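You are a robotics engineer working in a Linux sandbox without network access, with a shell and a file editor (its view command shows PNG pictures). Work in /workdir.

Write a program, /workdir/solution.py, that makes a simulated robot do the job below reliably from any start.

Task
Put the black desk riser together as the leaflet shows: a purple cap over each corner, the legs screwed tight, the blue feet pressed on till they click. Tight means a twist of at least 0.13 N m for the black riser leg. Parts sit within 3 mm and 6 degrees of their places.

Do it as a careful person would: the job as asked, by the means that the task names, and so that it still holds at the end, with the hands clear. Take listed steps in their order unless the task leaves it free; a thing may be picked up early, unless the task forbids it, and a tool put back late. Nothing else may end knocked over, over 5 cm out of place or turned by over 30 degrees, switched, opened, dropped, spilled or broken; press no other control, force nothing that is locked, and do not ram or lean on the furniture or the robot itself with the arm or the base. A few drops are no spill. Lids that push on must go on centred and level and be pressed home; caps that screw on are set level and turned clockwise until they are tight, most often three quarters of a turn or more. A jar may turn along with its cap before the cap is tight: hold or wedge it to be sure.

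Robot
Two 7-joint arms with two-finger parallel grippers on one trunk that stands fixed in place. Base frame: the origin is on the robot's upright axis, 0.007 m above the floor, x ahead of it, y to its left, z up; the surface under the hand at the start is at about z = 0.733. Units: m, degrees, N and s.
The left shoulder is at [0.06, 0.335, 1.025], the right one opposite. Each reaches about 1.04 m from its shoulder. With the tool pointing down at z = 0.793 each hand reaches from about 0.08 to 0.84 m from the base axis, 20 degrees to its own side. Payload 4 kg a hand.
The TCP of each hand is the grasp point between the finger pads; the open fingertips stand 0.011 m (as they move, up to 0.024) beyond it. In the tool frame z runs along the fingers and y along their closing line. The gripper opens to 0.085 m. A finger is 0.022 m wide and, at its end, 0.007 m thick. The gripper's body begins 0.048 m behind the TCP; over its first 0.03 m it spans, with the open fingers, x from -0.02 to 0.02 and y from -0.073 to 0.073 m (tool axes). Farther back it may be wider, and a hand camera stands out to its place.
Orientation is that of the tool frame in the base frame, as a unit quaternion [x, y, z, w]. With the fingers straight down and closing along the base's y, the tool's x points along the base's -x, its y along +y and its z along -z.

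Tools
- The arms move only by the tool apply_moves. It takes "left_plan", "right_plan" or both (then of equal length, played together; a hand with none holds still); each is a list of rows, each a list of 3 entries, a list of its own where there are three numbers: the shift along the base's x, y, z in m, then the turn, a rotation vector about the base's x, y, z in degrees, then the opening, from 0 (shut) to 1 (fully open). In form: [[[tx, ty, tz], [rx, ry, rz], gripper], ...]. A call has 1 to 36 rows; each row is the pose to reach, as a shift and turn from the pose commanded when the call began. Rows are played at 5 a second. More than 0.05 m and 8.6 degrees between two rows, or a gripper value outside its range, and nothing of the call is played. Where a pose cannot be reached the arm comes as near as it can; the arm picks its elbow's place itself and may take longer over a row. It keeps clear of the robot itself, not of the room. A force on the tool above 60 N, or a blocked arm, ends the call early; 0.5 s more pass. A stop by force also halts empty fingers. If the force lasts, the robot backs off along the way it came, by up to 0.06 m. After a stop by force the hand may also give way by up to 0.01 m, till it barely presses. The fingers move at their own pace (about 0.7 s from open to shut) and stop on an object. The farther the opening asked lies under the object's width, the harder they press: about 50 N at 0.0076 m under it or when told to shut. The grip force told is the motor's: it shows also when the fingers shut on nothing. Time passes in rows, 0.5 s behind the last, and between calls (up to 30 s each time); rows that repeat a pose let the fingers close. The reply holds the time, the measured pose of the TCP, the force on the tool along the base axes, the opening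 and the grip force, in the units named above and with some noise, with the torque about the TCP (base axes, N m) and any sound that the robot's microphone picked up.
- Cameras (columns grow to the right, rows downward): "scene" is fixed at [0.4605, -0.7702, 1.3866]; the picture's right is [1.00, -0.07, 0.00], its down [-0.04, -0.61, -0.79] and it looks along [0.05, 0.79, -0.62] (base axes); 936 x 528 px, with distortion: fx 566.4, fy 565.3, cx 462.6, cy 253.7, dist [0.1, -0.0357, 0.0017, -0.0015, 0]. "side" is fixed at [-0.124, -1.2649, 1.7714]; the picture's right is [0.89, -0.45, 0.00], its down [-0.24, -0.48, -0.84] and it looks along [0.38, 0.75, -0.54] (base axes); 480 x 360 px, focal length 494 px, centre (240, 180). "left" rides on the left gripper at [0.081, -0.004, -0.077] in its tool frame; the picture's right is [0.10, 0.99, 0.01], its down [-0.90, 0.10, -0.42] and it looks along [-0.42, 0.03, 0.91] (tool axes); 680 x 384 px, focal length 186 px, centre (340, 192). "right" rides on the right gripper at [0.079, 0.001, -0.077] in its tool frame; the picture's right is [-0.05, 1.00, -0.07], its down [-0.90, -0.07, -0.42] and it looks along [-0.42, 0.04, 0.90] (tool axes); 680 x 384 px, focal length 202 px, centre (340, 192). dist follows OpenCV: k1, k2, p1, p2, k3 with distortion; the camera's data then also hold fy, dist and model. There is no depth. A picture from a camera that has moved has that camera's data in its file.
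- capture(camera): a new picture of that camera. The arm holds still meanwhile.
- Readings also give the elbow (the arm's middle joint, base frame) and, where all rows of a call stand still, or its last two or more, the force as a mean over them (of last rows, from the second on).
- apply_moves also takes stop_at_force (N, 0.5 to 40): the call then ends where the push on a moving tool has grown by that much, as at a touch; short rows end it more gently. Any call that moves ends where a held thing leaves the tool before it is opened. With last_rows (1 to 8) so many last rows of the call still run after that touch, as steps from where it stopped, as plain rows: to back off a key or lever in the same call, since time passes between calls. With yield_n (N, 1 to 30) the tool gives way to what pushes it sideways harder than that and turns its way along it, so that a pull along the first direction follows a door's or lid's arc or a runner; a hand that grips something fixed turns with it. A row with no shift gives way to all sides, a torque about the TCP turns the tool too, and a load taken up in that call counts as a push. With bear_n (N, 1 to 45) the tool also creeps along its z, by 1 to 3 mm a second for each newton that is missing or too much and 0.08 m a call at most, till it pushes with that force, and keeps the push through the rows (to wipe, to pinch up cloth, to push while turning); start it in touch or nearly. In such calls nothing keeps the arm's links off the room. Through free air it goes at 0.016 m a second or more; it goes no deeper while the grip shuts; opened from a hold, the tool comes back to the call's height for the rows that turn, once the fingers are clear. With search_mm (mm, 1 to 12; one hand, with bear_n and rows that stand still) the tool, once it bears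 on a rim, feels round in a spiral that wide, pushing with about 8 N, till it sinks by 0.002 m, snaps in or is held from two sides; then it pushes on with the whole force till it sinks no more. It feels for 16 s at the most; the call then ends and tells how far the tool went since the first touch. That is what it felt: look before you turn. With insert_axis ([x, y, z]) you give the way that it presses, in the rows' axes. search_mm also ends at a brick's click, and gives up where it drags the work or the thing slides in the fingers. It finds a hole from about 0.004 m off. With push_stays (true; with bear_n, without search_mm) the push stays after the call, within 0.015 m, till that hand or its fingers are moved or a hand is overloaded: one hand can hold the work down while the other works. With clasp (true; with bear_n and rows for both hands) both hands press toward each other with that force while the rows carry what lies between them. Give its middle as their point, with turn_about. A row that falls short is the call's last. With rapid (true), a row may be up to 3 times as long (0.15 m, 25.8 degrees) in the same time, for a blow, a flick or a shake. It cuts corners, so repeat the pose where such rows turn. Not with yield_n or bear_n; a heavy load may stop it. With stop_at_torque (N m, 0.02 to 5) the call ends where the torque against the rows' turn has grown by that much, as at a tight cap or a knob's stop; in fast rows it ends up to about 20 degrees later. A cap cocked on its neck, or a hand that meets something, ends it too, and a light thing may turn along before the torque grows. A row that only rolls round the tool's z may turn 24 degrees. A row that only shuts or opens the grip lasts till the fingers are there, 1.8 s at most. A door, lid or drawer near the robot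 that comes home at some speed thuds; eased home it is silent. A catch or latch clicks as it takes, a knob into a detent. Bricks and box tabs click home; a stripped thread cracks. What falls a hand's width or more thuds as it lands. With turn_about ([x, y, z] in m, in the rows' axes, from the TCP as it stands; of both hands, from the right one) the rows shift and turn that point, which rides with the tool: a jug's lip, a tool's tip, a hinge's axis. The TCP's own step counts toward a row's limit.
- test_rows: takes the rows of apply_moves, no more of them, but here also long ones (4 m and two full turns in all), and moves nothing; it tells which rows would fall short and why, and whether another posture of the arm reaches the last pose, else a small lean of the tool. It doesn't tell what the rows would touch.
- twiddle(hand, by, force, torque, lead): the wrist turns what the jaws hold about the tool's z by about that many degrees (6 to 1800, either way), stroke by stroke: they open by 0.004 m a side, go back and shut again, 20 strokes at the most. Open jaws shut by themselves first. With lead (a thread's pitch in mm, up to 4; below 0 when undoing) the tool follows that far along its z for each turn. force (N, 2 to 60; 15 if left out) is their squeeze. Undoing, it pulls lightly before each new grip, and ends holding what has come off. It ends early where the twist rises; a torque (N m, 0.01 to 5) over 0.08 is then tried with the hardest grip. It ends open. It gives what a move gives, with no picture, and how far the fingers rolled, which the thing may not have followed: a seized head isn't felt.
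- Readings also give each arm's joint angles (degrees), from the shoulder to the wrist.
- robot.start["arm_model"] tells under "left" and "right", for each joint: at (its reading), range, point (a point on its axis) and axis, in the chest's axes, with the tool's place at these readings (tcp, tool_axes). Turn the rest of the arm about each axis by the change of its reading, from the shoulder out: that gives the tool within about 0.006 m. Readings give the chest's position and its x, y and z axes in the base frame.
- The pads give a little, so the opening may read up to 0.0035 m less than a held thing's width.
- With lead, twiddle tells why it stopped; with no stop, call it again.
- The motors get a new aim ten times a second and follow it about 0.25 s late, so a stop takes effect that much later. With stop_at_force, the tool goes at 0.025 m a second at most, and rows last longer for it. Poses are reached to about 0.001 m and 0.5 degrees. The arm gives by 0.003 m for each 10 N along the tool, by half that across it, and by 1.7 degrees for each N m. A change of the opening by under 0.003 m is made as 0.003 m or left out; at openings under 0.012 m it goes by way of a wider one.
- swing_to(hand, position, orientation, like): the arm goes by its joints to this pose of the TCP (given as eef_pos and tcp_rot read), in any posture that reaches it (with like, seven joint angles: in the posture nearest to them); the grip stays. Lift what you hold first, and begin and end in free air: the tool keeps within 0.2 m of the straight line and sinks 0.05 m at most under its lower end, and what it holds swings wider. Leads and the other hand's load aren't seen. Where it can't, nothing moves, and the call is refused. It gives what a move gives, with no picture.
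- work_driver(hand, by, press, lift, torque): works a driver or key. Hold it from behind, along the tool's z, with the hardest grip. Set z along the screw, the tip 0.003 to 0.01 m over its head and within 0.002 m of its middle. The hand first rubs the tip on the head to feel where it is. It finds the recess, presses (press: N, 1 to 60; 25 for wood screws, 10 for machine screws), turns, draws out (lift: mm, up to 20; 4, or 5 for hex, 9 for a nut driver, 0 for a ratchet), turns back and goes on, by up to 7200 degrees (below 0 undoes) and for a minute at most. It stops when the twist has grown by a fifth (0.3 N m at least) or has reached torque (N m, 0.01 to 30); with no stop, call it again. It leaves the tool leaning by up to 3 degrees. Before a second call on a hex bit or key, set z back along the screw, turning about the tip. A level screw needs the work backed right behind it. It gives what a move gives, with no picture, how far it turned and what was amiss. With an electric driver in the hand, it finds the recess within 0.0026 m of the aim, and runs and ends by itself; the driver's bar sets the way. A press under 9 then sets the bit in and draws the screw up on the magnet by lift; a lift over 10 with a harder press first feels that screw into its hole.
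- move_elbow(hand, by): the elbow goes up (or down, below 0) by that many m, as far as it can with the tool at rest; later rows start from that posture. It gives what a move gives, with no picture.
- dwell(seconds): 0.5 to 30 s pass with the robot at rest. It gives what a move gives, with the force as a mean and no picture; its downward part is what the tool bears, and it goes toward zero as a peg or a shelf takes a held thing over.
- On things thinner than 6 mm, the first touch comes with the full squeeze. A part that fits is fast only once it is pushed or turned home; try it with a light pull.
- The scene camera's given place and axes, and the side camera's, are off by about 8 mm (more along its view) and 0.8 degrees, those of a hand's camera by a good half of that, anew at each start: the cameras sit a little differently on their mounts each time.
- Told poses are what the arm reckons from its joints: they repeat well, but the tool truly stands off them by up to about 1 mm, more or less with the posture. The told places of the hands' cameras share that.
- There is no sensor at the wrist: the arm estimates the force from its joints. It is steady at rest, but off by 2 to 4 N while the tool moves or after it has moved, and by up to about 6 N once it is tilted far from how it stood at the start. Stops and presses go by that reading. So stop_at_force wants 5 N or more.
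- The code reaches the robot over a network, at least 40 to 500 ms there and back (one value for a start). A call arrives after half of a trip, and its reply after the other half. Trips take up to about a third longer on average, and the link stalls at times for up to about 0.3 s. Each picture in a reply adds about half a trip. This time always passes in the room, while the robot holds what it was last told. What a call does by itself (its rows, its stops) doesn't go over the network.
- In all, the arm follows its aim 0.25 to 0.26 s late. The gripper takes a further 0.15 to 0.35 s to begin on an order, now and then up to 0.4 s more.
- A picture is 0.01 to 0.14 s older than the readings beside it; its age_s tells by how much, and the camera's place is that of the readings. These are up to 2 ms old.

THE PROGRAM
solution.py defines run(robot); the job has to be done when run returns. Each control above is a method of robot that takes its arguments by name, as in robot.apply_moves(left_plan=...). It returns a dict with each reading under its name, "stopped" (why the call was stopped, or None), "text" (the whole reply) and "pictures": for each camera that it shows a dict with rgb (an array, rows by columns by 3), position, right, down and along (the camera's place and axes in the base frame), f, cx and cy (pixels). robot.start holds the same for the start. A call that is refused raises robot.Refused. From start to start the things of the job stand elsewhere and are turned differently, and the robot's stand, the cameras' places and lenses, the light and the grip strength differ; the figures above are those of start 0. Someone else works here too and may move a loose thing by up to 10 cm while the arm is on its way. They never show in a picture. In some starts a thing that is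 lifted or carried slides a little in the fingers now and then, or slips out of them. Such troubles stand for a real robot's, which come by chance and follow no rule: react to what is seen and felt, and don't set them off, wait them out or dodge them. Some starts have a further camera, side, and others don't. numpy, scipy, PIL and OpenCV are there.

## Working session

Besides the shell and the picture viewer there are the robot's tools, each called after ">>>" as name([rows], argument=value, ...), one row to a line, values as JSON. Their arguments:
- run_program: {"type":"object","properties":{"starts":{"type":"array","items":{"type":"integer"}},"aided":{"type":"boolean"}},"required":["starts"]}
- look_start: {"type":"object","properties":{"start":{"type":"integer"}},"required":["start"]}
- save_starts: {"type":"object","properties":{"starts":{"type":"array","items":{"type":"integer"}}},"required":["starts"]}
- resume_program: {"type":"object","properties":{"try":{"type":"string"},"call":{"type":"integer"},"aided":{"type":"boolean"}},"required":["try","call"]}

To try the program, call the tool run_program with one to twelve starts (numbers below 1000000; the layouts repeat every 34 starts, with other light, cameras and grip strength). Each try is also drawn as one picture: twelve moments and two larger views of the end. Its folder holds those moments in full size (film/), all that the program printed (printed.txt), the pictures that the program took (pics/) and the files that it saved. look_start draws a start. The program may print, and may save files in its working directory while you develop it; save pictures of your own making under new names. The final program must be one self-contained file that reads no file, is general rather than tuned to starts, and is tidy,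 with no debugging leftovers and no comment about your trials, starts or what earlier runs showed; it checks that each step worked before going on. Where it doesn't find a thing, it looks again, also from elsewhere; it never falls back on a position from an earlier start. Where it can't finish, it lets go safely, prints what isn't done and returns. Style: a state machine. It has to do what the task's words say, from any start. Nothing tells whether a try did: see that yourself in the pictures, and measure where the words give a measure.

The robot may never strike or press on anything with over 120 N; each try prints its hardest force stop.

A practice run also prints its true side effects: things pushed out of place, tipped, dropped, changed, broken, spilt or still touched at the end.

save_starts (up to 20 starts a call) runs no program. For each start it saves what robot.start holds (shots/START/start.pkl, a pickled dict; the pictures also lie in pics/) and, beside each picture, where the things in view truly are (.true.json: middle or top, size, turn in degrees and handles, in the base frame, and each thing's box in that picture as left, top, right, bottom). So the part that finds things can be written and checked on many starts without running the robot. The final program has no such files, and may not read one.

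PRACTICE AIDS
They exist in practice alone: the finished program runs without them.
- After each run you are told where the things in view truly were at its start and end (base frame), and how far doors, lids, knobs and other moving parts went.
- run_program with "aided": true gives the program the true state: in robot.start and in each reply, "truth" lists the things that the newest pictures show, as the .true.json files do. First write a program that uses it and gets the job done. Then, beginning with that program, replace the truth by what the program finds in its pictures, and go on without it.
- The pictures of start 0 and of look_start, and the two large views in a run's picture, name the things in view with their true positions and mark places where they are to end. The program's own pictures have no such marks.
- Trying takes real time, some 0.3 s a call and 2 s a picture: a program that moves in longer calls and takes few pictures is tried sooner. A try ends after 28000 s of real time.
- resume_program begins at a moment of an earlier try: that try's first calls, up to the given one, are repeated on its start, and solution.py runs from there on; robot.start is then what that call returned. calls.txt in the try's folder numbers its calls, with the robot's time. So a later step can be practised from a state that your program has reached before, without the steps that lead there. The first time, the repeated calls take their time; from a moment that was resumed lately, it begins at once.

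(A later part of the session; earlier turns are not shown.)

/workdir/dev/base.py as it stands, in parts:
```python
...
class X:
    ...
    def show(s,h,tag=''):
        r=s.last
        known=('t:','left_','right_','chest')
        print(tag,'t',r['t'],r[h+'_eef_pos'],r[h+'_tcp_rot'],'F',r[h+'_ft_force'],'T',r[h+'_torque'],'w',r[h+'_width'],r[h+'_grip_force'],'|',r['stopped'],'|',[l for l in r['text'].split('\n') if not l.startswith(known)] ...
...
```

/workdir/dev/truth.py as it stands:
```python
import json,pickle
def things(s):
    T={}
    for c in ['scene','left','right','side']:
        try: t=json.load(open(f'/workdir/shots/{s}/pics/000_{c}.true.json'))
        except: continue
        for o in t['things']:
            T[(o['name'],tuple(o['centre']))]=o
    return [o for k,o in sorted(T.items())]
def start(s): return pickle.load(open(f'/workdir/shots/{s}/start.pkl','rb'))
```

```bash
cd /workdir && cat dev/hooks.py dev/extra.py dev/lib.py dev/build.sh; cat runs/013_start0/dev.txt | cut -c1-220
```

```text
# ======================= development hooks (not part of the final program)
import pickle, time, traceback
_LOG = open('dev.txt', 'w'); _EV = []; _S = dict(truth=None, n=0, job=None, state='', calls=0)
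_NAME = {CAP: 'purple corner cap', LEG: 'black riser leg', FOOT: 'blue foot'}
np.set_printoptions(precision=1, suppress=True, linewidth=200)
def L(*a): print(*a, file=_LOG, flush=True)
class _Robot:
    def __init__(s, r): s._r = r; s.start = r.start; s.Refused = r.Refused
    def __getattr__(s, n):
        f = getattr(s._r, n)
        def g(**k):
            r = f(**k); _S['calls'] += 1
            if r.get('truth'): _S['truth'] = r['truth']
            if 't' in r: _S['t'] = r['t']
            x = [l[:170] for l in r['text'].split('\n') if l and not l.startswith(('t:', 'left_', 'right_', 'chest'))]
            if x and n != 'capture': L('      !', n, x)
            return r
        return g
def _err(W, kind, frame):
    if not _S['truth']: return ''
    c = (frame @ pose(np.array((4.8, 4.8, 3) if kind == CAP else (0, 0, HEIGHT[kind] / 2)) * W.size))[:3, 3]
    O = [o for o in _S['truth'] if o['name'] == _NAME[kind]]
    if not O: return 'no truth'
    o = min(O, key=lambda o: norm(c - o['centre']))
    return 'err %s tilt %.0f/%s' % ((c - o['centre']) * 1000, tilt(frame), o.get('tilt')) + (' yaw %.0f' % wrap(heading(frame[:3, 0]) - o['yaw']) if kind == CAP else '')
def _wrap(cls, name, after):
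    f = getattr(cls, name)
    def g(self, *a, **k):
        r = f(self, *a, **k); after(self, r, *a, **k); return r
    g.__name__ = name; setattr(cls, name, g)
def _look(a, v):
    v.call = _S['calls']; j = _S['job']; W = j.world
    _EV.append(dict(call=v.call, hand=a.name, width=float(v.width), told=a.mount.told, error=a.mount.error, state=_S['state'], held=j.held,
                    part=j.part and (j.part.kind, j.part.pose), truth=_S['truth'],
                    world=W and dict(top=W.top, size=W.size, table=W.table, leaflet=W.leaflet, mounted=[list(m) for m in W.mounted], loose=[(p.kind, p.pose) for p in W.loose])))
_wrap(Arm, 'look', _look)
_wrap(Job, 'take_stock', lambda j, r, v: [L('    stock', p.kind, p.pose[:3, 3] * 1000, 'q%.2f tilt %.0f' % (p.quality, tilt(p.pose))) for p in j.world.loose])
_wrap(World, 'recognise', lambda W, p, *a, **k: _S['state'] not in ('find_top', 'search') and L('    recognise q%.2f' % p.quality, p.pose[:3, 3] * 1000, 'tilt %.0f' % tilt(p.pose), _err(W, p.kind, p.pose)))
_wrap(World, 'refine', lambda W, p, v, kind, g, rough=True: rough or L('    refine', len(v), 'q%.2f' % p.quality, (p.pose - g)[:3, 3] * 1000, _err(W, p.kind, p.pose)))
_wrap(World, 'hollowness', lambda W, r, *a: r is not None and L('    hollow %.2f' % r))
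_wrap(World, 'fit_held', lambda W, r, v, kind, e: L('    held q%.2f' % r[1], (r[0] - e)[:3, 3] * 1000, turn_between(e, r[0]), _err(W, kind, v.tool @ r[0])))
def _plan(P, p, part, *a):
    if p: L('    plan %.1f' % p.cost, p.arm.name, 'corner', p.corner, 'pitch %.0f' % (180 - tilt(p.pick)), 'pick', np.array(p.arm.posture(part.pose @ p.pick)) * [1000, 1, 1, 1], 'place', np.array(p.arm.posture(P.world.top @ p.place @ p.pick)) * [1000, 1, 1, 1])
_wrap(Planner, 'plan', _plan)
_tt = Job.track_top
def _track(j, *a, **k):
    old = j.world.top; r = _tt(j, *a, **k); new = j.world.top
    L('    top moved', (new - old)[:3, 3] * 1000, '%.1f' % turn_between(old, new)[2]); return r
Job.track_top = _track
def _state(name):
    f = getattr(Job, name)
    def g(j):
        _S['state'] = name; t = time.process_time()
        L('%s %s call %d t %.0f real %.0f' % (name, j.part.kind if j.part else '', _S['calls'], _S.get('t', 0), time.time() - _S['t0']))
        try: r = f(j)
        except Exception as e:
            L('   TROUBLE', repr(e)); raise
        if name in ('insert', 'press', 'set_down') and j.held is not None: L('    gap %.1f' % (j.gap() * 1000), 'off', ((j.arm.pose @ j.held) - j.world.top @ j.plan.place)[:2, 3] * 1000, 'F', j.arm.read('ft_force'))
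        if name == 'pick_up': L('    width %.1f of %.1f' % (j.arm.read('width') * 1000, j.planner.width(j.part.kind) * 1000), j.arm.read('grip_force'), j.arm.read('joint angles'))
        if name == 'check': L('    seat', _err(j.world, j.part.kind, j.world.seat(j.plan.corner, j.part.kind)))
        return r
    g.__name__ = name; setattr(Job, name, g)
_names = [n for n, f in vars(Job).items() if callable(f)]
for _n in _names[_names.index('find_top'):]: _state(_n)
def run(robot):
    _S['t0'] = time.time(); j = _S['job'] = Job(_Robot(robot))
    try: j.run()
    except Exception: L(traceback.format_exc()); print(traceback.format_exc()[-600:])
    finally: pickle.dump(_EV, open('ev.pkl', 'wb'))
def DEV_SCREW(j, arm, stroke, width):
    total=0; step=abs(turn_between(stroke[0],stroke[1])[2])
    def one(st,squeeze,pre,tag):
        arm.grip(width-squeeze); gf=arm.read('grip_force'); w=arm.read('width'); t0=arm.read('torque')[2]; f0=arm.read('ft_force')[2]; z0=arm.pose[2,3]
        rows=[rise(-pre)@t for t in st]; arm.play(rows[:1]+rows+rows[-1:]*2)
        t1=arm.read('torque')[2]; f1=arm.read('ft_force')[2]; z1=arm.pose[2,3]
        arm.grip(width+.009); t2=arm.read('torque')[2]; f2=arm.read('ft_force')[2]; z2=arm.pose[2,3]
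        arm.look(); T=_S['truth'] or []
        o=[o for o in T if o['name']==_NAME[LEG] and norm(np.array(o['centre'][:2])-j.part.pose[:2,3])<.03]; tp=[o for o in T if 'top' in o['name']]
        L('    %s %4d grip %.0f w %.1f  T %.2f %.2f %.2f d %.2f  F %.0f %.0f %.0f sink %.1f %.1f'%(tag,step*(len(st)-1),gf,w*1000,t0,t1,t2,t1-t2,f0,f1,f2,(z0-z1)*1000,(z1-z2)*1000),[(a['foot_top_z'][0],a['yaw'],a['tilt']) for a in o],[(a['centre'][:2],a['yaw']) for a in tp])
        arm.play(st[::-1])
        return t1-t2,z0-z1
    L('    stroke',arm.name,'lean %.0f'%(180-tilt(stroke[0])),'width %.1f'%(width*1000),'seat z %.4f'%j.world.seat(0,LEG)[2,3])
    while total<1700:
        d,s=one(stroke,.0015,.003,'light'); total+=step*(len(stroke)-1)
        if total>900 and s>.002: break
    k=int(32/step+1.5)
    for sq,pre in((.004,0),(.004,.004),(.012,.005),(.012,0)): one(stroke[:k],sq,pre,'sq%.0f pre%.0f'%(sq*1000,pre*1000))
import glob,sys,pickle,time,os
sys.path.insert(0,'/workdir/dev')
from truth import things,start
_src=''.join(open(f).read() for f in sorted(glob.glob('/workdir/src/*.py')))
open('/tmp/_sol.py','w').write(_src)
exec(compile(_src,'/tmp/_sol.py','exec'))
np.set_printoptions(precision=4,suppress=True,linewidth=200)
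def tile(ims,n):
    ims=list(ims)
    while len(ims)%n: ims.append(np.zeros_like(ims[0]))
    return np.vstack([np.hstack(ims[i:i+n]) for i in range(0,len(ims),n)])
def bgr(v,g=.7): return np.ascontiguousarray((255*(v.rgb[...,::-1]/255)**g).astype(np.uint8))
def load(run,s):
    L=pickle.load(open(f'/workdir/runs/{run:03d}_start{s}/log.pkl','rb')); M={}; V=[]
    for e in L:
        m=M.setdefault(e['hand'],Mount(e['told'])); v=View(e['picture'],m,e['width']); v.tag=e['tag']; v.hand=e['hand']; V.append(v)
    return V,M
def calib(V):
    top,size,_,sh=max((fit_top([v],spot_top(v),MM,[10,8,5,3,2,2]) for v in V[:2]),key=lambda r:r[3])
    for reaches in([12,10,8,5],[3,2,1.5,1.5]):
        top,size,errs,sh=fit_top(V,top,size,reaches)
        for m,e in errs: m.error=e
    return top,size,sh
S12=[3,5,9,12,16,19,26,27,28,29,31,32]
def survey12(s):
    V,M=load(12,s); top,size,err=pickle.load(open('/workdir/dev/calib12.pkl','rb'))[s]
    for h in M: M[h].error=err[h]
    return [v for v in V if v.tag!='home'],top,size
NAME={CAP:'purple corner cap',LEG:'black riser leg',FOOT:'blue foot'}
def cmp(W,p,TH):
    c=(p.pose@pose(np.array((4.8,4.8,3) if p.kind==CAP else (0,0,HEIGHT[p.kind]/2))*W.size))[:3,3]
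    o=min((o for o in TH if o['name']==NAME[p.kind]),key=lambda o:norm(c-o['centre'])); e=(c-o['centre'])*1000
    if norm(e)>20: return 'X q%.2f'%p.quality
    return 'q%.2f e%.1f t%d/%s'%(p.quality,norm(e),round(tilt(p.pose)),o.get('tilt'))+(' y%d'%round(wrap(heading(p.pose[:3,0])-o['yaw'])) if p.kind==CAP else '')
def overlay(v,shape,frame,box=240,z=None,covers=None):
    pts,n=v.outline(shape,frame,v.camera,v.blind if covers is None else v.blind|v.paint(covers,2)); al=v.project(carry(frame,np.vstack(list(itertools.chain(*shape)))))
    al=np.clip(al,0,[680,384]); c=(al.min(0)+al.max(0))/2; z=z or box/(1.5*max((al.max(0)-al.min(0)).max(),8))
    A=np.array([[z,0,box/2-z*c[0]],[0,z,box/2-z*c[1]]]); im=cv2.warpAffine(bgr(v),A,(box,box),flags=cv2.INTER_CUBIC)
    if len(pts):
        for a in v.project(carry(frame,pts))*z+A[:,2]: cv2.circle(im,tuple(a.round().astype(int).tolist()),1 if z>2 else 0,(0,255,0),-1)
    return im
#!/bin/bash
cd /workdir; cat src/*.py > solution.py
if [ "$1" != final ]; then cat dev/hooks.py >> solution.py; [ -f dev/extra.py ] && cat dev/extra.py >> solution.py; fi
python3 -c "import ast;ast.parse(open('/workdir/solution.py').read())"; wc -l solution.py
find_top  call 0 t 0 real 0
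      ! apply_moves ["left joints allow a turn about the tool's z of: [260.0, -270.0]"]
      ! apply_moves ["right joints allow a turn about the tool's z of: [270.0, -260.0]"]
      ! apply_moves ["right joints allow a turn about the tool's z of: [230.0, -230.0]"]
      ! apply_moves ["right joints allow a turn about the tool's z of: [230.0, -230.0]"]
      ! apply_moves ["right joints allow a turn about the tool's z of: [170.0, -170.0]"]
      ! apply_moves ["right joints allow a turn about the tool's z of: [130.0, -320.0]"]
      ! apply_moves ["right joints allow a turn about the tool's z of: [160.0, -300.0]"]
      ! apply_moves ["right joints allow a turn about the tool's z of: [240.0, -240.0]"]
      ! apply_moves ["right joints allow a turn about the tool's z of: [280.0, -160.0]"]
      ! apply_moves ["right joints allow a turn about the tool's z of: [330.0, -120.0]"]
      ! apply_moves ["right joints allow a turn about the tool's z of: [270.0, -170.0]"]
      ! apply_moves ["left joints allow a turn about the tool's z of: [260.0, -270.0]"]
      ! apply_moves ["left joints allow a turn about the tool's z of: [230.0, -230.0]"]
      ! apply_moves ["left joints allow a turn about the tool's z of: [230.0, -230.0]"]
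      ! apply_moves ["left joints allow a turn about the tool's z of: [240.0, -170.0]"]
      ! apply_moves ["left joints allow a turn about the tool's z of: [120.0, -320.0]"]
      ! apply_moves ["left joints allow a turn about the tool's z of: [150.0, -290.0]"]
      ! apply_moves ["left joints allow a turn about the tool's z of: [230.0, -230.0]"]
      ! apply_moves ["left joints allow a turn about the tool's z of: [290.0, -150.0]"]
      ! apply_moves ["left joints allow a turn about the tool's z of: [320.0, -120.0]"]
    stock leg [ 572.9 -415.7  741.8] q0.98 tilt 0
    stock leg [ 583.1 -295.3  742.2] q0.97 tilt 0
    stock leg [ 502.  -296.6  742. ] q0.96 tilt 0
    stock leg [ 490.4 -366.9  742. ] q0.85 tilt 0
    stock cap [520.7 247.7 755.8] q0.89 tilt 3
    stock cap [584.9 411.2 744.4] q0.88 tilt 1
    stock cap [750.9 257.8 744.7] q0.86 tilt 0
    stock cap [479. 427. 744.] q0.83 tilt 0
    stock foot [ 644.4 -369.4  743. ] q0.96 tilt 0
    stock foot [590.8 324.7 742.1] q0.95 tilt 0
    stock foot [ 651.  -294.9  742.2] q0.94 tilt 0
    stock foot [384.5  11.5 731.8] q0.93 tilt 0
choose  call 42 t 71 real 77
inspect cap call 42 t 71 real 77
      ! apply_moves ["left joints allow a turn about the tool's z of: [240.0, -250.0]"]
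      ! apply_moves ["left joints allow a turn about the tool's z of: [240.0, -250.0]"]
    recognise q0.83 [479.3 426.2 745.2] tilt 0 err [ 0.2 -0.2  0.4] tilt 0/0 yaw 0
    plan -0.1 left corner 1 pitch 10 pick [447.9  14.9  37.2 -57.8] place [643.1  -3.8  70.4  19.6]
approach cap call 46 t 90 real 90
      ! apply_moves ["left joints allow a turn about the tool's z of: [160.0, -310.0]"]
    refine 1 q0.90 [ 0.  -0.4 -0.3] err [ 0.2 -0.6  0.2] tilt 1/0 yaw 0
    refine 3 q0.84 [-0.  -0.2 -0.3] err [ 0.2 -0.5  0.1] tilt 0/0 yaw 0
      ! apply_moves ["left joints allow a turn about the tool's z of: [160.0, -310.0]"]
      ! apply_moves ["left joints allow a turn about the tool's z of: [160.0, -310.0]"]
      ! apply_moves ["left joints allow a turn about the tool's z of: [160.0, -310.0]"]
      ! apply_moves ["left joints allow a turn about the tool's z of: [160.0, -300.0]"]
pick_up cap call 52 t 102 real 98
      ! apply_moves ["left joints allow a turn about the tool's z of: [160.0, -300.0]"]
      ! apply_moves ["left joints allow a turn about the tool's z of: [160.0, -310.0]"]
    width 29.0 of 29.4 50.3 [ -8.4  36.8  -3.9 105.1  17.5  42.9  56.2]
carry cap call 54 t 104 real 101
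      ! apply_moves ["left joints allow a turn about the tool's z of: [220.0, -180.0]"]
align cap call 55 t 108 real 107
    held q0.78 [ 0.1  0.3 -0. ] [ 0.1  0.3 -0.1] err [0.3 0.4 0.4] tilt 1/1 yaw -0
    top moved [-0.2 -0.4  0.1] -0.0
      ! apply_moves ["left joints allow a turn about the tool's z of: [220.0, -180.0]"]
      ! apply_moves ["left joints allow a turn about the tool's z of: [220.0, -180.0]"]
      ! apply_moves ["left joints allow a turn about the tool's z of: [220.0, -180.0]"]
insert cap call 59 t 112 real 113
      ! apply_moves ["left joints allow a turn about the tool's z of: [220.0, -180.0]", "stopped in row 9 (left hand): the force on the tool changed by as much as was asked; the commanded pose now lies on the row's line,
    gap 0.5 off [0.4 0. ] F [-2.8  1.1  1.5]
release cap call 60 t 115 real 117
      ! apply_moves ["left joints allow a turn about the tool's z of: [220.0, -180.0]"]
      ! apply_moves ["left joints allow a turn about the tool's z of: [220.0, -180.0]"]
      ! apply_moves ["left joints allow a turn about the tool's z of: [220.0, -180.0]"]
check cap call 63 t 119 real 120
    top moved [ 0.1 -0.   0.1] -0.0
    seat err [ 0.  -0.4 -0. ] tilt 0/0 yaw -0
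choose cap call 64 t 119 real 121
inspect cap call 64 t 119 real 121
      ! apply_moves ["left joints allow a turn about the tool's z of: [240.0, -240.0]"]
      ! apply_moves ["left joints allow a turn about the tool's z of: [240.0, -240.0]"]
    recognise q0.90 [520.9 247.8 755.1] tilt 1 err [0.6 0.7 1.3] tilt 1/0 yaw -0
    plan -0.1 left corner 2 pitch 10 pick [475.5 -17.5  39.9  71. ] place [426.8 -19.9  27.7  96.9]
approach cap call 68 t 124 real 126
      ! apply_moves ["left joints allow a turn about the tool's z of: [320.0, -140.0]"]
    refine 1 q0.88 [-0.3 -0.1 -0.4] err [0.3 0.5 1. ] tilt 1/0 yaw -0
    refine 3 q0.87 [-0.2 -0.  -0.2] err [0.4 0.6 1.1] tilt 1/0 yaw -0
      ! apply_moves ["left joints allow a turn about the tool's z of: [320.0, -140.0]"]
      ! apply_moves ["left joints allow a turn about the tool's z of: [320.0, -140.0]"]
      ! apply_moves ["left joints allow a turn about the tool's z of: [320.0, -140.0]"]
      ! apply_moves ["left joints allow a turn about the tool's z of: [320.0, -140.0]"]
pick_up cap call 74 t 136 real 134
      ! apply_moves ["left joints allow a turn about the tool's z of: [320.0, -140.0]"]
      ! apply_moves ["left joints allow a turn about the tool's z of: [320.0, -140.0]"]
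< truncated lines 221-405 >
...0.3  T -0.02 0.01 0.03 d -0.02  F 1 4 1 sink 0.5 2.3 [(0.75, 151.0, 0)] [([0.523, -0.029], -90.0)]
      ! apply_moves ["right joints allow a turn about the tool's z of: [320.0, -100.0]"]
      ! apply_moves ["right joints allow a turn about the tool's z of: [320.0, -100.0]"]
      ! apply_moves ["right joints allow a turn about the tool's z of: [100.0, -320.0]"]
      ! apply_moves ["right joints allow a turn about the tool's z of: [100.0, -320.0]"]
    light  224 grip 18 w 20.3  T -0.07 -0.05 -0.09 d 0.04  F -0 3 0 sink 0.8 2.3 [(0.749, -72.0, 0)] [([0.522, -0.029], -90.0)]
      ! apply_moves ["right joints allow a turn about the tool's z of: [320.0, -100.0]"]
      ! apply_moves ["right joints allow a turn about the tool's z of: [320.0, -100.0]"]
      ! apply_moves ["right joints allow a turn about the tool's z of: [100.0, -320.0]"]
      ! apply_moves ["right joints allow a turn about the tool's z of: [100.0, -320.0]"]
    light  224 grip 19 w 20.3  T 0.01 0.10 0.01 d 0.09  F 1 3 0 sink 1.8 2.3 [(0.749, 134.0, 0)] [([0.522, -0.029], -90.0)]
      ! apply_moves ["right joints allow a turn about the tool's z of: [320.0, -100.0]"]
      ! apply_moves ["right joints allow a turn about the tool's z of: [320.0, -100.0]"]
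      ! apply_moves ["right joints allow a turn about the tool's z of: [100.0, -320.0]"]
      ! apply_moves ["right joints allow a turn about the tool's z of: [100.0, -320.0]"]
    light  224 grip 18 w 20.3  T 0.05 0.13 0.08 d 0.05  F -0 3 1 sink 1.9 0.6 [(0.749, 134.0, 0)] [([0.522, -0.027], -90.0)]
      ! apply_moves ["right joints allow a turn about the tool's z of: [320.0, -100.0]"]
      ! apply_moves ["right joints allow a turn about the tool's z of: [320.0, -100.0]"]
      ! apply_moves ["right joints allow a turn about the tool's z of: [100.0, -320.0]"]
      ! apply_moves ["right joints allow a turn about the tool's z of: [100.0, -320.0]"]
    light  224 grip 18 w 20.3  T 0.06 0.01 0.03 d -0.02  F 0 3 -0 sink 2.6 1.3 [(0.749, 133.0, 0)] [([0.523, -0.028], -90.0)]
      ! apply_moves ["right joints allow a turn about the tool's z of: [320.0, -100.0]"]
      ! apply_moves ["right joints allow a turn about the tool's z of: [320.0, -100.0]"]
      ! apply_moves ["right joints allow a turn about the tool's z of: [290.0, -130.0]"]
      ! apply_moves ["right joints allow a turn about the tool's z of: [290.0, -130.0]"]
    sq4 pre0   32 grip 19 w 20.3  T 0.06 0.02 0.00 d 0.02  F -1 0 0 sink 0.3 -0.1 [(0.749, 133.0, 0)] [([0.523, -0.028], -90.0)]
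      ! apply_moves ["right joints allow a turn about the tool's z of: [320.0, -100.0]"]
      ! apply_moves ["right joints allow a turn about the tool's z of: [320.0, -100.0]"]
      ! apply_moves ["right joints allow a turn about the tool's z of: [290.0, -130.0]"]
      ! apply_moves ["right joints allow a turn about the tool's z of: [290.0, -130.0]"]
    sq4 pre4   32 grip 20 w 20.3  T -0.03 0.16 0.10 d 0.06  F -0 1 -0 sink 2.1 1.7 [(0.749, 133.0, 0)] [([0.523, -0.028], -90.0)]
      ! apply_moves ["right joints allow a turn about the tool's z of: [320.0, -100.0]"]
      ! apply_moves ["right joints allow a turn about the tool's z of: [320.0, -100.0]"]
      ! apply_moves ["right joints allow a turn about the tool's z of: [290.0, -130.0]"]
      ! apply_moves ["right joints allow a turn about the tool's z of: [290.0, -130.0]"]
    sq12 pre5   32 grip 50 w 20.3  T 0.15 0.23 0.02 d 0.21  F 2 6 0 sink 1.5 0.0 [(0.749, 130.0, 0)] [([0.523, -0.028], -90.0)]
      ! apply_moves ["right joints allow a turn about the tool's z of: [320.0, -100.0]"]
      ! apply_moves ["right joints allow a turn about the tool's z of: [320.0, -100.0]"]
      ! apply_moves ["right joints allow a turn about the tool's z of: [290.0, -130.0]"]
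      ! apply_moves ["right joints allow a turn about the tool's z of: [290.0, -130.0]"]
    sq12 pre0   32 grip 50 w 20.3  T 0.13 0.32 0.09 d 0.23  F 2 0 0 sink 0.0 0.0 [(0.749, 127.0, 0)] [([0.523, -0.028], -90.0)]
      ! apply_moves ["right joints allow a turn about the tool's z of: [320.0, -100.0]"]
release leg call 245 t 454 real 515
      ! apply_moves ["right joints allow a turn about the tool's z of: [320.0, -100.0]"]
      ! apply_moves ["right joints allow a turn about the tool's z of: [320.0, -100.0]"]
      ! apply_moves ["right joints allow a turn about the tool's z of: [320.0, -100.0]"]
check leg call 248 t 457 real 517
    top moved [ 1.4 -0.  -0.3] -0.4
    seat err [ 0.3 -0.2 -0.4] tilt 0/0
choose leg call 249 t 457 real 518
inspect leg call 249 t 457 real 518
      ! apply_moves ["right joints allow a turn about the tool's z of: [180.0, -240.0]"]
      ! apply_moves ["right joints allow a turn about the tool's z of: [180.0, -240.0]"]
    recognise q0.97 [ 490.3 -366.9  741.6] tilt 0 err [ 0.3  0.1 -0.6] tilt 0/0
    plan -0.0 right corner 2 pitch 0 pick [454.   -0.   44.7   4.2] place [603.5  -0.   63.1 -34. ]
approach leg call 253 t 464 real 524
      ! apply_moves ["right joints allow a turn about the tool's z of: [240.0, -230.0]"]
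    refine 1 q0.98 [-0.2 -0.2 -0.2] err [ 0.2 -0.1 -0.8] tilt 0/0
    refine 3 q0.97 [-0.  -0.1  0. ] err [ 0.3  0.  -0.6] tilt 0/0
      ! apply_moves ["right joints allow a turn about the tool's z of: [240.0, -230.0]"]
      ! apply_moves ["right joints allow a turn about the tool's z of: [240.0, -230.0]"]
      ! apply_moves ["right joints allow a turn about the tool's z of: [240.0, -230.0]"]
      ! apply_moves ["right joints allow a turn about the tool's z of: [240.0, -230.0]"]
pick_up leg call 259 t 475 real 531
      ! apply_moves ["right joints allow a turn about the tool's z of: [240.0, -230.0]"]
      ! apply_moves ["right joints allow a turn about the tool's z of: [240.0, -230.0]"]
    width 20.3 of 20.2 50.0 [-29.2  29.3 -34.6 100.4  19.1  56.  -12.5]
carry leg call 261 t 478 real 535
      ! apply_moves ["right joints allow a turn about the tool's z of: [170.0, -250.0]"]
align leg call 262 t 482 real 540
    held q0.83 [ 0.   0.2 -0. ] [-0.1 -0.   0. ] err [ 0.7  0.2 -0.9] tilt 0/0
    top moved [ 0.6 -0.  -0. ] 0.0
      ! apply_moves ["right joints allow a turn about the tool's z of: [170.0, -250.0]"]
      ! apply_moves ["right joints allow a turn about the tool's z of: [170.0, -250.0]"]
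      ! apply_moves ["right joints allow a turn about the tool's z of: [170.0, -250.0]"]
insert leg call 266 t 486 real 546
      ! apply_moves ["right joints allow a turn about the tool's z of: [170.0, -250.0]", "stopped in row 8 (right hand): the force on the tool changed by as much as was asked; the commanded pose now lies on the row's lin
    gap 3.1 off [-0.1 -1.2] F [ 0.9 -0.2  2.2]
screw leg call 267 t 489 real 550
      ! apply_moves ["right joints allow a turn about the tool's z of: [170.0, -250.0]"]
      ! apply_moves ["right joints allow a turn about the tool's z of: [170.0, -250.0]"]
      ! apply_moves ["right joints allow a turn about the tool's z of: [170.0, -240.0]"]
      ! apply_moves ["right joints allow a turn about the tool's z of: [270.0, -260.0]"]
      ! apply_moves ["right joints allow a turn about the tool's z of: [270.0, -260.0]"]
      ! apply_moves ["left joints allow a turn about the tool's z of: [350.0, -120.0]"]
    top moved [-0.8 -0.4  0.1] -0.0
      ! apply_moves ["left joints allow a turn about the tool's z of: [350.0, -120.0]"]
      ! apply_moves ["left joints allow a turn about the tool's z of: [350.0, -120.0]"]
      ! apply_moves ["left joints allow a turn about the tool's z of: [350.0, -120.0]"]
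      ! apply_moves ["left joints allow a turn about the tool's z of: [350.0, -120.0]"]
    stroke left lean 0 width 20.2 seat z 0.7489
      ! apply_moves ["left joints allow a turn about the tool's z of: [350.0, -120.0]"]
      ! apply_moves ["left joints allow a turn about the tool's z of: [120.0, -340.0]"]
      ! apply_moves ["left joints allow a turn about the tool's z of: [120.0, -350.0]"]
    light  224 grip 18 w 20.3  T -0.12 -0.10 -0.11 d 0.01  F 1 6 2 sink 1.0 0.0 [(0.752, 145.0, 0)] [([0.523, -0.028], -90.0)]
      ! apply_moves ["left joints allow a turn about the tool's z of: [340.0, -120.0]"]
      ! apply_moves ["left joints allow a turn about the tool's z of: [340.0, -120.0]"]
      ! apply_moves ["left joints allow a turn about the tool's z of: [120.0, -340.0]"]
      ! apply_moves ["left joints allow a turn about the tool's z of: [120.0, -340.0]"]
    light  224 grip 18 w 19.9  T -0.12 -0.16 -0.10 d -0.06  F -0 4 0 sink 1.9 1.1 [(0.751, -79.0, 0)] [([0.523, -0.028], -90.0)]
      ! apply_moves ["left joints allow a turn about the tool's z of: [340.0, -120.0]"]
      ! apply_moves ["left joints allow a turn about the tool's z of: [340.0, -120.0]"]
      ! apply_moves ["left joints allow a turn about the tool's z of: [120.0, -340.0]"]
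      ! apply_moves ["left joints allow a turn about the tool's z of: [120.0, -350.0]"]
    light  224 grip 18 w 20.3  T -0.11 -0.08 -0.09 d 0.01  F 2 4 -0 sink 1.8 0.0 [(0.751, 59.0, 0)] [([0.523, -0.028], -90.0)]
      ! apply_moves ["left joints allow a turn about the tool's z of: [340.0, -120.0]"]
      ! apply_moves ["left joints allow a turn about the tool's z of: [340.0, -120.0]"]
      ! apply_moves ["left joints allow a turn about the tool's z of: [120.0, -340.0]"]
      ! apply_moves ["left joints allow a turn about the tool's z of: [120.0, -340.0]"]
    light  224 grip 18 w 20.3  T -0.09 -0.09 0.04 d -0.13  F 0 2 0 sink 1.4 1.1 [(0.75, -166.0, 0)] [([0.523, -0.028], -90.0)]
      ! apply_moves ["left joints allow a turn about the tool's z of: [340.0, -120.0]"]
      ! apply_moves ["left joints allow a turn about the tool's z of: [340.0, -120.0]"]
      ! apply_moves ["left joints allow a turn about the tool's z of: [120.0, -340.0]"]
      ! apply_moves ["left joints allow a turn about the tool's z of: [120.0, -350.0]"]
    light  224 grip 18 w 20.3  T 0.00 -0.14 -0.13 d -0.01  F -1 6 2 sink 1.6 0.1 [(0.749, -28.0, 0)] [([0.523, -0.028], -90.0)]
      ! apply_moves ["left joints allow a turn about the tool's z of: [340.0, -120.0]"]
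      ! apply_moves ["left joints allow a turn about the tool's z of: [340.0, -120.0]"]
      ! apply_moves ["left joints allow a turn about the tool's z of: [120.0, -340.0]"]
      ! apply_moves ["left joints allow a turn about the tool's z of: [120.0, -340.0]"]
    light  224 grip 18 w 20.3  T -0.17 0.05 0.02 d 0.03  F -1 2 0 sink 1.6 1.0 [(0.749, 176.0, 0)] [([0.523, -0.028], -90.0)]
      ! apply_moves ["left joints allow a turn about the tool's z of: [340.0, -120.0]"]
      ! apply_moves ["left joints allow a turn about the tool's z of: [340.0, -120.0]"]
      ! apply_moves ["left joints allow a turn about the tool's z of: [120.0, -340.0]"]
      ! apply_moves ["left joints allow a turn about the tool's z of: [120.0, -350.0]"]
    light  224 grip 18 w 20.3  T -0.06 -0.14 -0.16 d 0.02  F -0 2 -1 sink 2.5 0.0 [(0.749, 175.0, 0)] [([0.523, -0.028], -90.0)]
      ! apply_moves ["left joints allow a turn about the tool's z of: [340.0, -120.0]"]
      ! apply_moves ["left joints allow a turn about the tool's z of: [340.0, -120.0]"]
      ! apply_moves ["left joints allow a turn about the tool's z of: [310.0, -150.0]"]
      ! apply_moves ["left joints allow a turn about the tool's z of: [310.0, -150.0]"]
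    sq4 pre0   32 grip 19 w 20.3  T 0.03 0.08 0.06 d 0.02  F 1 -1 -0 sink 0.5 0.0 [(0.749, 175.0, 0)] [([0.523, -0.028], -90.0)]
      ! apply_moves ["left joints allow a turn about the tool's z of: [340.0, -120.0]"]
      ! apply_moves ["left joints allow a turn about the tool's z of: [340.0, -120.0]"]
      ! apply_moves ["left joints allow a turn about the tool's z of: [310.0, -150.0]"]
      ! apply_moves ["left joints allow a turn about the tool's z of: [310.0, -150.0]"]
    sq4 pre4   32 grip 19 w 20.3  T 0.03 0.01 -0.07 d 0.08  F 0 4 1 sink 2.8 1.0 [(0.749, 175.0, 0)] [([0.523, -0.028], -90.0)]
      ! apply_moves ["left joints allow a turn about the tool's z of: [340.0, -120.0]"]
      ! apply_moves ["left joints allow a turn about the tool's z of: [340.0, -120.0]"]
      ! apply_moves ["left joints allow a turn about the tool's z of: [310.0, -150.0]"]
      ! apply_moves ["left joints allow a turn about the tool's z of: [310.0, -150.0]"]
    sq12 pre5   32 grip 50 w 20.3  T -0.04 0.36 0.00 d 0.36  F 1 10 1 sink 1.3 0.0 [(0.749, 170.0, 0)] [([0.523, -0.028], -90.0)]
      ! apply_moves ["left joints allow a turn about the tool's z of: [340.0, -120.0]"]
      ! apply_moves ["left joints allow a turn about the tool's z of: [340.0, -120.0]"]
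      ! apply_moves ["left joints allow a turn about the tool's z of: [310.0, -150.0]"]
      ! apply_moves ["left joints allow a turn about the tool's z of: [310.0, -150.0]"]
    sq12 pre0   32 grip 50 w 20.3  T 0.05 0.01 -0.12 d 0.13  F -1 -0 -1 sink 0.3 -0.9 [(0.749, 167.0, 0)] [([0.523, -0.027], -91.0)]
      ! apply_moves ["left joints allow a turn about the tool's z of: [340.0, -120.0]"]
release leg call 333 t 620 real 751
      ! apply_moves ["left joints allow a turn about the tool's z of: [340.0, -120.0]"]
      ! apply_moves ["left joints allow a turn about the tool's z of: [340.0, -120.0]"]
      ! apply_moves ["left joints allow a turn about the tool's z of: [350.0, -120.0]"]
check leg call 336 t 624 real 754
    top moved [-0.5  1.3  0.1] -0.8
    seat err [-0.3 -0.2 -0.2] tilt 0/0
choose leg call 337 t 624 real 755
inspect leg call 337 t 624 real 755
      ! apply_moves ["left joints allow a turn about the tool's z of: [270.0, -160.0]", 'the left upper arm leant on something, up to 33 N', 'stops so far: 1', 'stopped in row 17 (left hand): the arm was blocked (upper a
   TROUBLE Trouble('the left arm was stopped in row 17 (left hand): the arm was blocked (upper arm on something outside); the commanded pose is now the measured one')
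recover leg call 338 t 630 real 758
finish leg call 338 t 630 real 758
      ! apply_moves ["left joints allow a turn about the tool's z of: [270.0, -170.0]", 'the left upper arm leant on something, up to 41 N', 'stops so far: 2', 'stopped in row 3 (left hand): the arm was blocked (upper ar
   TROUBLE Trouble('the left arm was stopped in row 3 (left hand): the arm was blocked (upper arm on something outside); the commanded pose is now the measured one')
recover leg call 339 t 632 real 759
finish leg call 339 t 632 real 759
      ! apply_moves ["left joints allow a turn about the tool's z of: [260.0, -170.0]", 'the left upper arm leant on something, up to 16 N', 'stops so far: 3', 'stopped in row 4 (left hand): the arm was blocked (upper ar
   TROUBLE Trouble('the left arm was stopped in row 4 (left hand): the arm was blocked (upper arm on something outside); the commanded pose is now the measured one')
recover leg call 340 t 633 real 761
finish leg call 340 t 633 real 761
      ! apply_moves ["left joints allow a turn about the tool's z of: [260.0, -180.0]", 'the left upper arm leant on something, up to 27 N', 'stops so far: 3']
```

```bash
cd /workdir && for s in 3 12 16; do echo == $s; cat runs/013_start$s/dev.txt | cut -c1-200 | tail -32; done; ls runs/013_start0
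```

```text
== 3
align leg call 161 t 302 real 314
    held q0.78 [-0.1 -0.  -0. ] [-0. -0. -0.] err [ 1.9 -0.9 -0.4] tilt 0/2
    top moved [ 0.3  0.3 -0. ] -0.0
      ! apply_moves ["right joints allow a turn about the tool's z of: [150.0, -290.0]"]
      ! apply_moves ["right joints allow a turn about the tool's z of: [150.0, -290.0]"]
      ! apply_moves ["right joints allow a turn about the tool's z of: [150.0, -290.0]"]
insert leg call 165 t 306 real 320
      ! apply_moves ["right joints allow a turn about the tool's z of: [150.0, -290.0]", "stopped in row 5 (right hand): the force on the tool changed by as much as was asked; the commanded pose now l
      ! apply_moves ["right joints allow a turn about the tool's z of: [150.0, -290.0]"]
    gap 34.8 off [0.6 0.4] F [-1.5  1.  -3. ]
align leg call 167 t 310 real 325
    held q0.81 [-0.1  0.  -0. ] [ 0. -0.  0.] err [ 1.2 -1.2  0.4] tilt 0/2
    top moved [-0.2 -0.4 -0. ] 0.0
      ! apply_moves ["right joints allow a turn about the tool's z of: [150.0, -290.0]"]
      ! apply_moves ["right joints allow a turn about the tool's z of: [150.0, -290.0]"]
      ! apply_moves ["right joints allow a turn about the tool's z of: [150.0, -290.0]"]
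insert leg call 171 t 314 real 331
      ! apply_moves ["right joints allow a turn about the tool's z of: [150.0, -290.0]", "stopped in row 5 (right hand): the force on the tool changed by as much as was asked; the commanded pose now l
      ! apply_moves ["right joints allow a turn about the tool's z of: [150.0, -290.0]"]
    gap 35.1 off [0.5 0.1] F [-1.2  2.  -2. ]
align leg call 173 t 317 real 336
    held q0.82 [-0.1 -0.1 -0. ] [ 0.1 -0.  -0. ] err [ 1.4 -1.3 -0.1] tilt 0/2
    top moved [-0.   0.1 -0. ] -0.0
      ! apply_moves ["right joints allow a turn about the tool's z of: [150.0, -290.0]"]
      ! apply_moves ["right joints allow a turn about the tool's z of: [150.0, -290.0]"]
insert leg call 176 t 320 real 341
      ! apply_moves ["right joints allow a turn about the tool's z of: [150.0, -290.0]", "stopped in row 4 (right hand): the force on the tool changed by as much as was asked; the commanded pose now l
      ! apply_moves ["right joints allow a turn about the tool's z of: [150.0, -290.0]"]
   TROUBLE Trouble('the leg does not go on')
recover leg call 178 t 323 real 345
finish leg call 178 t 323 real 345
      ! apply_moves ["right joints allow a turn about the tool's z of: [270.0, -260.0]"]
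== 12
align leg call 158 t 309 real 306
    held q0.94 [-0.2  0.2  0.2] [-0.2 -0.2 -0. ] err [ 0.  -0.1 -0.9] tilt 1/0
    top moved [ 0.1 -0.2 -0.1] 0.0
      ! apply_moves ["right joints allow a turn about the tool's z of: [210.0, -190.0]"]
      ! apply_moves ["right joints allow a turn about the tool's z of: [210.0, -190.0]"]
      ! apply_moves ["right joints allow a turn about the tool's z of: [210.0, -190.0]"]
insert leg call 162 t 314 real 313
      ! apply_moves ["right joints allow a turn about the tool's z of: [210.0, -190.0]", "stopped in row 9 (right hand): the force on the tool changed by as much as was asked; the commanded pose now l
    gap 4.0 off [-0.5  0.2] F [-0.6 -1.3  1.3]
screw leg call 163 t 317 real 317
      ! apply_moves ["right joints allow a turn about the tool's z of: [210.0, -190.0]"]
      ! apply_moves ["right joints allow a turn about the tool's z of: [210.0, -190.0]"]
      ! apply_moves ["right joints allow a turn about the tool's z of: [200.0, -180.0]"]
      ! apply_moves ["right joints allow a turn about the tool's z of: [270.0, -260.0]"]
      ! apply_moves ["right joints allow a turn about the tool's z of: [270.0, -260.0]"]
      ! apply_moves ["left joints allow a turn about the tool's z of: [300.0, -70.0]"]
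      ! apply_moves ["left joints allow a turn about the tool's z of: [300.0, -70.0]"]
    top moved [ 0.  1. -0.] 0.1
      ! apply_moves ["left joints allow a turn about the tool's z of: [300.0, -70.0]"]
      ! apply_moves ["left joints allow a turn about the tool's z of: [300.0, -70.0]"]
      ! apply_moves ["left joints allow a turn about the tool's z of: [300.0, -70.0]"]
      ! apply_moves ["left joints allow a turn about the tool's z of: [300.0, -80.0]"]
    stroke left lean 0 width 18.2 seat z 0.7443
      ! apply_moves ["left joints allow a turn about the tool's z of: [300.0, -80.0]"]
      ! apply_moves ["left joints allow a turn about the tool's z of: [300.0, -80.0]", 'stopped in row 1 (left hand): the held thing left the tool; the commanded pose is now the measured one']
      ! apply_moves ["left joints allow a turn about the tool's z of: [300.0, -80.0]"]
    light  223 grip 72 w 18.5  T 0.12 0.07 0.08 d -0.01  F 1 1 0 sink 0.1 0.0 [(0.749, 88.0, 0)] [([0.699, 0.154], -78.0)]
   TROUBLE Refused('row 1 steps farther than a row can; nothing moved')
recover leg call 179 t 348 real 346
finish leg call 179 t 348 real 346
      ! apply_moves ["left joints allow a turn about the tool's z of: [270.0, -160.0]"]
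      ! apply_moves ["left joints allow a turn about the tool's z of: [260.0, -270.0]"]
== 16
      ! apply_moves ["right joints allow a turn about the tool's z of: [220.0, -220.0]"]
      ! apply_moves ["right joints allow a turn about the tool's z of: [270.0, -140.0]"]
      ! apply_moves ["right joints allow a turn about the tool's z of: [290.0, -100.0]"]
      ! apply_moves ["right joints allow a turn about the tool's z of: [270.0, -260.0]"]
      ! apply_moves ["left joints allow a turn about the tool's z of: [280.0, -280.0]"]
      ! apply_moves ["left joints allow a turn about the tool's z of: [170.0, -180.0]"]
      ! apply_moves ["left joints allow a turn about the tool's z of: [240.0, -240.0]"]
      ! apply_moves ["left joints allow a turn about the tool's z of: [170.0, -170.0]"]
      ! apply_moves ["left joints allow a turn about the tool's z of: [130.0, -330.0]"]
      ! apply_moves ["left joints allow a turn about the tool's z of: [160.0, -290.0]"]
      ! apply_moves ["left joints allow a turn about the tool's z of: [240.0, -240.0]"]
      ! apply_moves ["left joints allow a turn about the tool's z of: [290.0, -160.0]"]
      ! apply_moves ["left joints allow a turn about the tool's z of: [330.0, -130.0]"]
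    stock leg [ 531.1 -188.4  755.4] q0.98 tilt 0
    stock leg [ 513.7 -112.6  755.4] q0.98 tilt 0
    stock leg [ 579.6 -104.7  755.4] q0.95 tilt 0
    stock leg [ 589.1 -190.3  755. ] q0.92 tilt 0
    stock cap [607.1 406.2 758.4] q0.91 tilt 3
    stock cap [449.3 562.9 757.6] q0.90 tilt 0
    stock cap [340.7 142.2 757.9] q0.88 tilt 2
    stock cap [268.1 448.3 751.4] q0.88 tilt 12
    stock foot [ 492.9 -237.6  755.6] q0.98 tilt 0
    stock foot [368.5 554.4 746.5] q0.97 tilt 0
    stock foot [370.6 -60.2 745.8] q0.93 tilt 0
    stock foot [299.5 370.3 759.2] q0.90 tilt 90
choose  call 42 t 70 real 76
inspect cap call 42 t 70 real 76
      ! apply_moves ['left hand out of reach, approached as far as the arm can: row 12 (row 12: joint 4 at its end (1 is at the shoulder); short by 0.007 m and 0.0 degrees)', "left joints allow a turn
   TROUBLE Trouble('the left arm did not get where it should')
recover cap call 43 t 90 real 88
finish cap call 43 t 90 real 88
      ! apply_moves ["left joints allow a turn about the tool's z of: [260.0, -180.0]"]
calls.txt
dev.txt
ev.pkl
film
film.png
pics
printed.txt
solution.py
```

```bash
cd /workdir && sed -i "s/l.startswith(('t:', 'left_', 'right_', 'chest'))/l.startswith(('t:', 'left_', 'right_', 'chest', 'left joints allow', 'right joints allow')) and 'changed by as much' not in l/" dev/hooks.py && cat > dev/show.sh <<'E'
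#!/bin/bash
# show.sh run start [from] : filtered log
grep -v -E "^      ! apply_moves \[\"(left|right) joints allow[^\"]*\"(\]|, \"stopped in row [0-9]+ \((left|right) hand\): the force)" /workdir/runs/$(printf %03d $1)_start$2/dev.txt | cut -c1-${W:-190}
E
chmod +x dev/show.sh; dev/show.sh 13 0 | grep -E "light|sq[0-9]|stroke" | head -14; dev/show.sh 13 3 | tail -62 | head -50; W=400 dev/show.sh 13 16 | tail -5; tail -5 runs/013_start16/calls.txt | cut -c1-600
```

```text
    stroke right lean 0 width 20.2 seat z 0.7491
    light  224 grip 18 w 20.3  T 0.05 0.07 0.09 d -0.02  F 1 5 1 sink 0.7 -0.1 [(0.752, 103.0, 0)] [([0.522, -0.028], -90.0)]
    light  224 grip 19 w 19.9  T 0.05 0.13 0.18 d -0.05  F 0 4 1 sink 0.4 2.1 [(0.751, -121.0, 0)] [([0.522, -0.028], -90.0)]
    light  224 grip 18 w 20.3  T 0.12 0.06 0.05 d 0.01  F 1 4 1 sink 0.6 2.1 [(0.751, 16.0, 0)] [([0.522, -0.029], -90.0)]
    light  224 grip 19 w 20.3  T -0.02 0.01 0.03 d -0.02  F 1 4 1 sink 0.5 2.3 [(0.75, 151.0, 0)] [([0.523, -0.029], -90.0)]
    light  224 grip 18 w 20.3  T -0.07 -0.05 -0.09 d 0.04  F -0 3 0 sink 0.8 2.3 [(0.749, -72.0, 0)] [([0.522, -0.029], -90.0)]
    light  224 grip 19 w 20.3  T 0.01 0.10 0.01 d 0.09  F 1 3 0 sink 1.8 2.3 [(0.749, 134.0, 0)] [([0.522, -0.029], -90.0)]
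    light  224 grip 18 w 20.3  T 0.05 0.13 0.08 d 0.05  F -0 3 1 sink 1.9 0.6 [(0.749, 134.0, 0)] [([0.522, -0.027], -90.0)]
    light  224 grip 18 w 20.3  T 0.06 0.01 0.03 d -0.02  F 0 3 -0 sink 2.6 1.3 [(0.749, 133.0, 0)] [([0.523, -0.028], -90.0)]
    sq4 pre0   32 grip 19 w 20.3  T 0.06 0.02 0.00 d 0.02  F -1 0 0 sink 0.3 -0.1 [(0.749, 133.0, 0)] [([0.523, -0.028], -90.0)]
    sq4 pre4   32 grip 20 w 20.3  T -0.03 0.16 0.10 d 0.06  F -0 1 -0 sink 2.1 1.7 [(0.749, 133.0, 0)] [([0.523, -0.028], -90.0)]
    sq12 pre5   32 grip 50 w 20.3  T 0.15 0.23 0.02 d 0.21  F 2 6 0 sink 1.5 0.0 [(0.749, 130.0, 0)] [([0.523, -0.028], -90.0)]
    sq12 pre0   32 grip 50 w 20.3  T 0.13 0.32 0.09 d 0.23  F 2 0 0 sink 0.0 0.0 [(0.749, 127.0, 0)] [([0.523, -0.028], -90.0)]
    stroke left lean 0 width 20.2 seat z 0.7489
insert cap call 106 t 206 real 210
    gap 0.2 off [0.6 0.5] F [-1.1  2.5  1. ]
release cap call 107 t 209 real 215
check cap call 110 t 213 real 220
    top moved [0.2 0.  0.2] -0.1
    seat err [0.1 1.1 0.9] tilt 0/0 yaw -0
choose cap call 111 t 213 real 220
inspect cap call 111 t 213 real 220
    recognise q0.64 [722.6 344.8 762.6] tilt 11 err [0.8 0.1 0.4] tilt 11/10 yaw 1
    plan 0.7 left corner 0 pitch 10 pick [704.   14.5  83.8  79.5] place [694.4  -7.6  66.5 -46.6]
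approach cap call 115 t 220 real 227
    refine 1 q0.81 [-0.3  0.1  0.4] err [0.5 0.3 0.6] tilt 9/10 yaw 0
    refine 3 q0.69 [-0.2  0.1  0.2] err [0.6 0.2 0.5] tilt 10/10 yaw 0
pick_up cap call 121 t 232 real 235
    width 28.8 of 27.5 81.4 [ 13.   69.   31.6  33.4 -14.8  86.9 -68.1]
carry cap call 123 t 235 real 239
align cap call 125 t 242 real 248
    held q0.86 [-0.1 -0.3 -0.4] [-0.   0.1 -0. ] err [-0.   0.1  0.8] tilt 0/1 yaw -0
    top moved [ 0.  -0.8 -0.1] -0.1
insert cap call 129 t 246 real 254
    gap 0.4 off [ 0.4 -0.7] F [-1.3  4.   3.2]
release cap call 130 t 248 real 257
check cap call 133 t 252 real 262
    top moved [ 0.6 -0.1  0.1] -0.0
    seat err [0.5 0.1 1. ] tilt 0/0 yaw 0
choose cap call 134 t 252 real 263
inspect leg call 134 t 252 real 263
    recognise q0.94 [ 424.  -322.8  755.9] tilt 0 err [-0.   0.2 -0.3] tilt 0/0
    plan -0.0 right corner 0 pitch 0 pick [390.6  -0.   40.1  58.1] place [543.7  -0.   56.2 -72.8]
approach leg call 140 t 266 real 273
    refine 1 q0.94 [-0.   0.  -0.3] err [-0.   0.3 -0.7] tilt 0/0
    refine 3 q0.94 [-0.   0.  -0.1] err [-0.   0.3 -0.5] tilt 0/0
pick_up leg call 146 t 278 real 282
    width 18.8 of 18.9 81.0 [-41.9  28.6 -59.8 111.2  29.4  57.2  28.5]
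carry leg call 148 t 282 real 287
align leg call 149 t 286 real 292
    held q0.80 [ 3.6  0.1 -0.4] [-0.   1.6  0. ] err [ 0.8 -1.5 -0.4] tilt 2/0
    top moved [-0.7  0.4 -0. ] 0.1
insert leg call 153 t 291 real 298
    gap 34.9 off [0.2 0.2] F [ 1.7  1.8 -3.1]
align leg call 155 t 294 real 303
    held q0.84 [ 0.3 -0.  -0.1] [-0.   0.2 -0. ] err [ 1.8 -1.3  0.2] tilt 0/2
    top moved [ 0.1 -0.1 -0. ] 0.0
insert leg call 159 t 298 real 309
    gap 35.0 off [-0.7  0.7] F [ 2.5  0.6 -2.3]
align leg call 161 t 302 real 314
    held q0.78 [-0.1 -0.  -0. ] [-0. -0. -0.] err [ 1.9 -0.9 -0.4] tilt 0/2
    top moved [ 0.3  0.3 -0. ] -0.0
insert leg call 165 t 306 real 320
    gap 34.8 off [0.6 0.4] F [-1.5  1.  -3. ]
inspect cap call 42 t 70 real 76
      ! apply_moves ['left hand out of reach, approached as far as the arm can: row 12 (row 12: joint 4 at its end (1 is at the shoulder); short by 0.007 m and 0.0 degrees)', "left joints allow a turn about the tool's z of: [260.0, -160.0]"]
   TROUBLE Trouble('the left arm did not get where it should')
recover cap call 43 t 90 real 88
finish cap call 43 t 90 real 88
40 67.5 s capture
41 69.7 s apply_moves
42 69.8 s capture
43 89.5 s apply_moves
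44 92.4 s apply_moves
```

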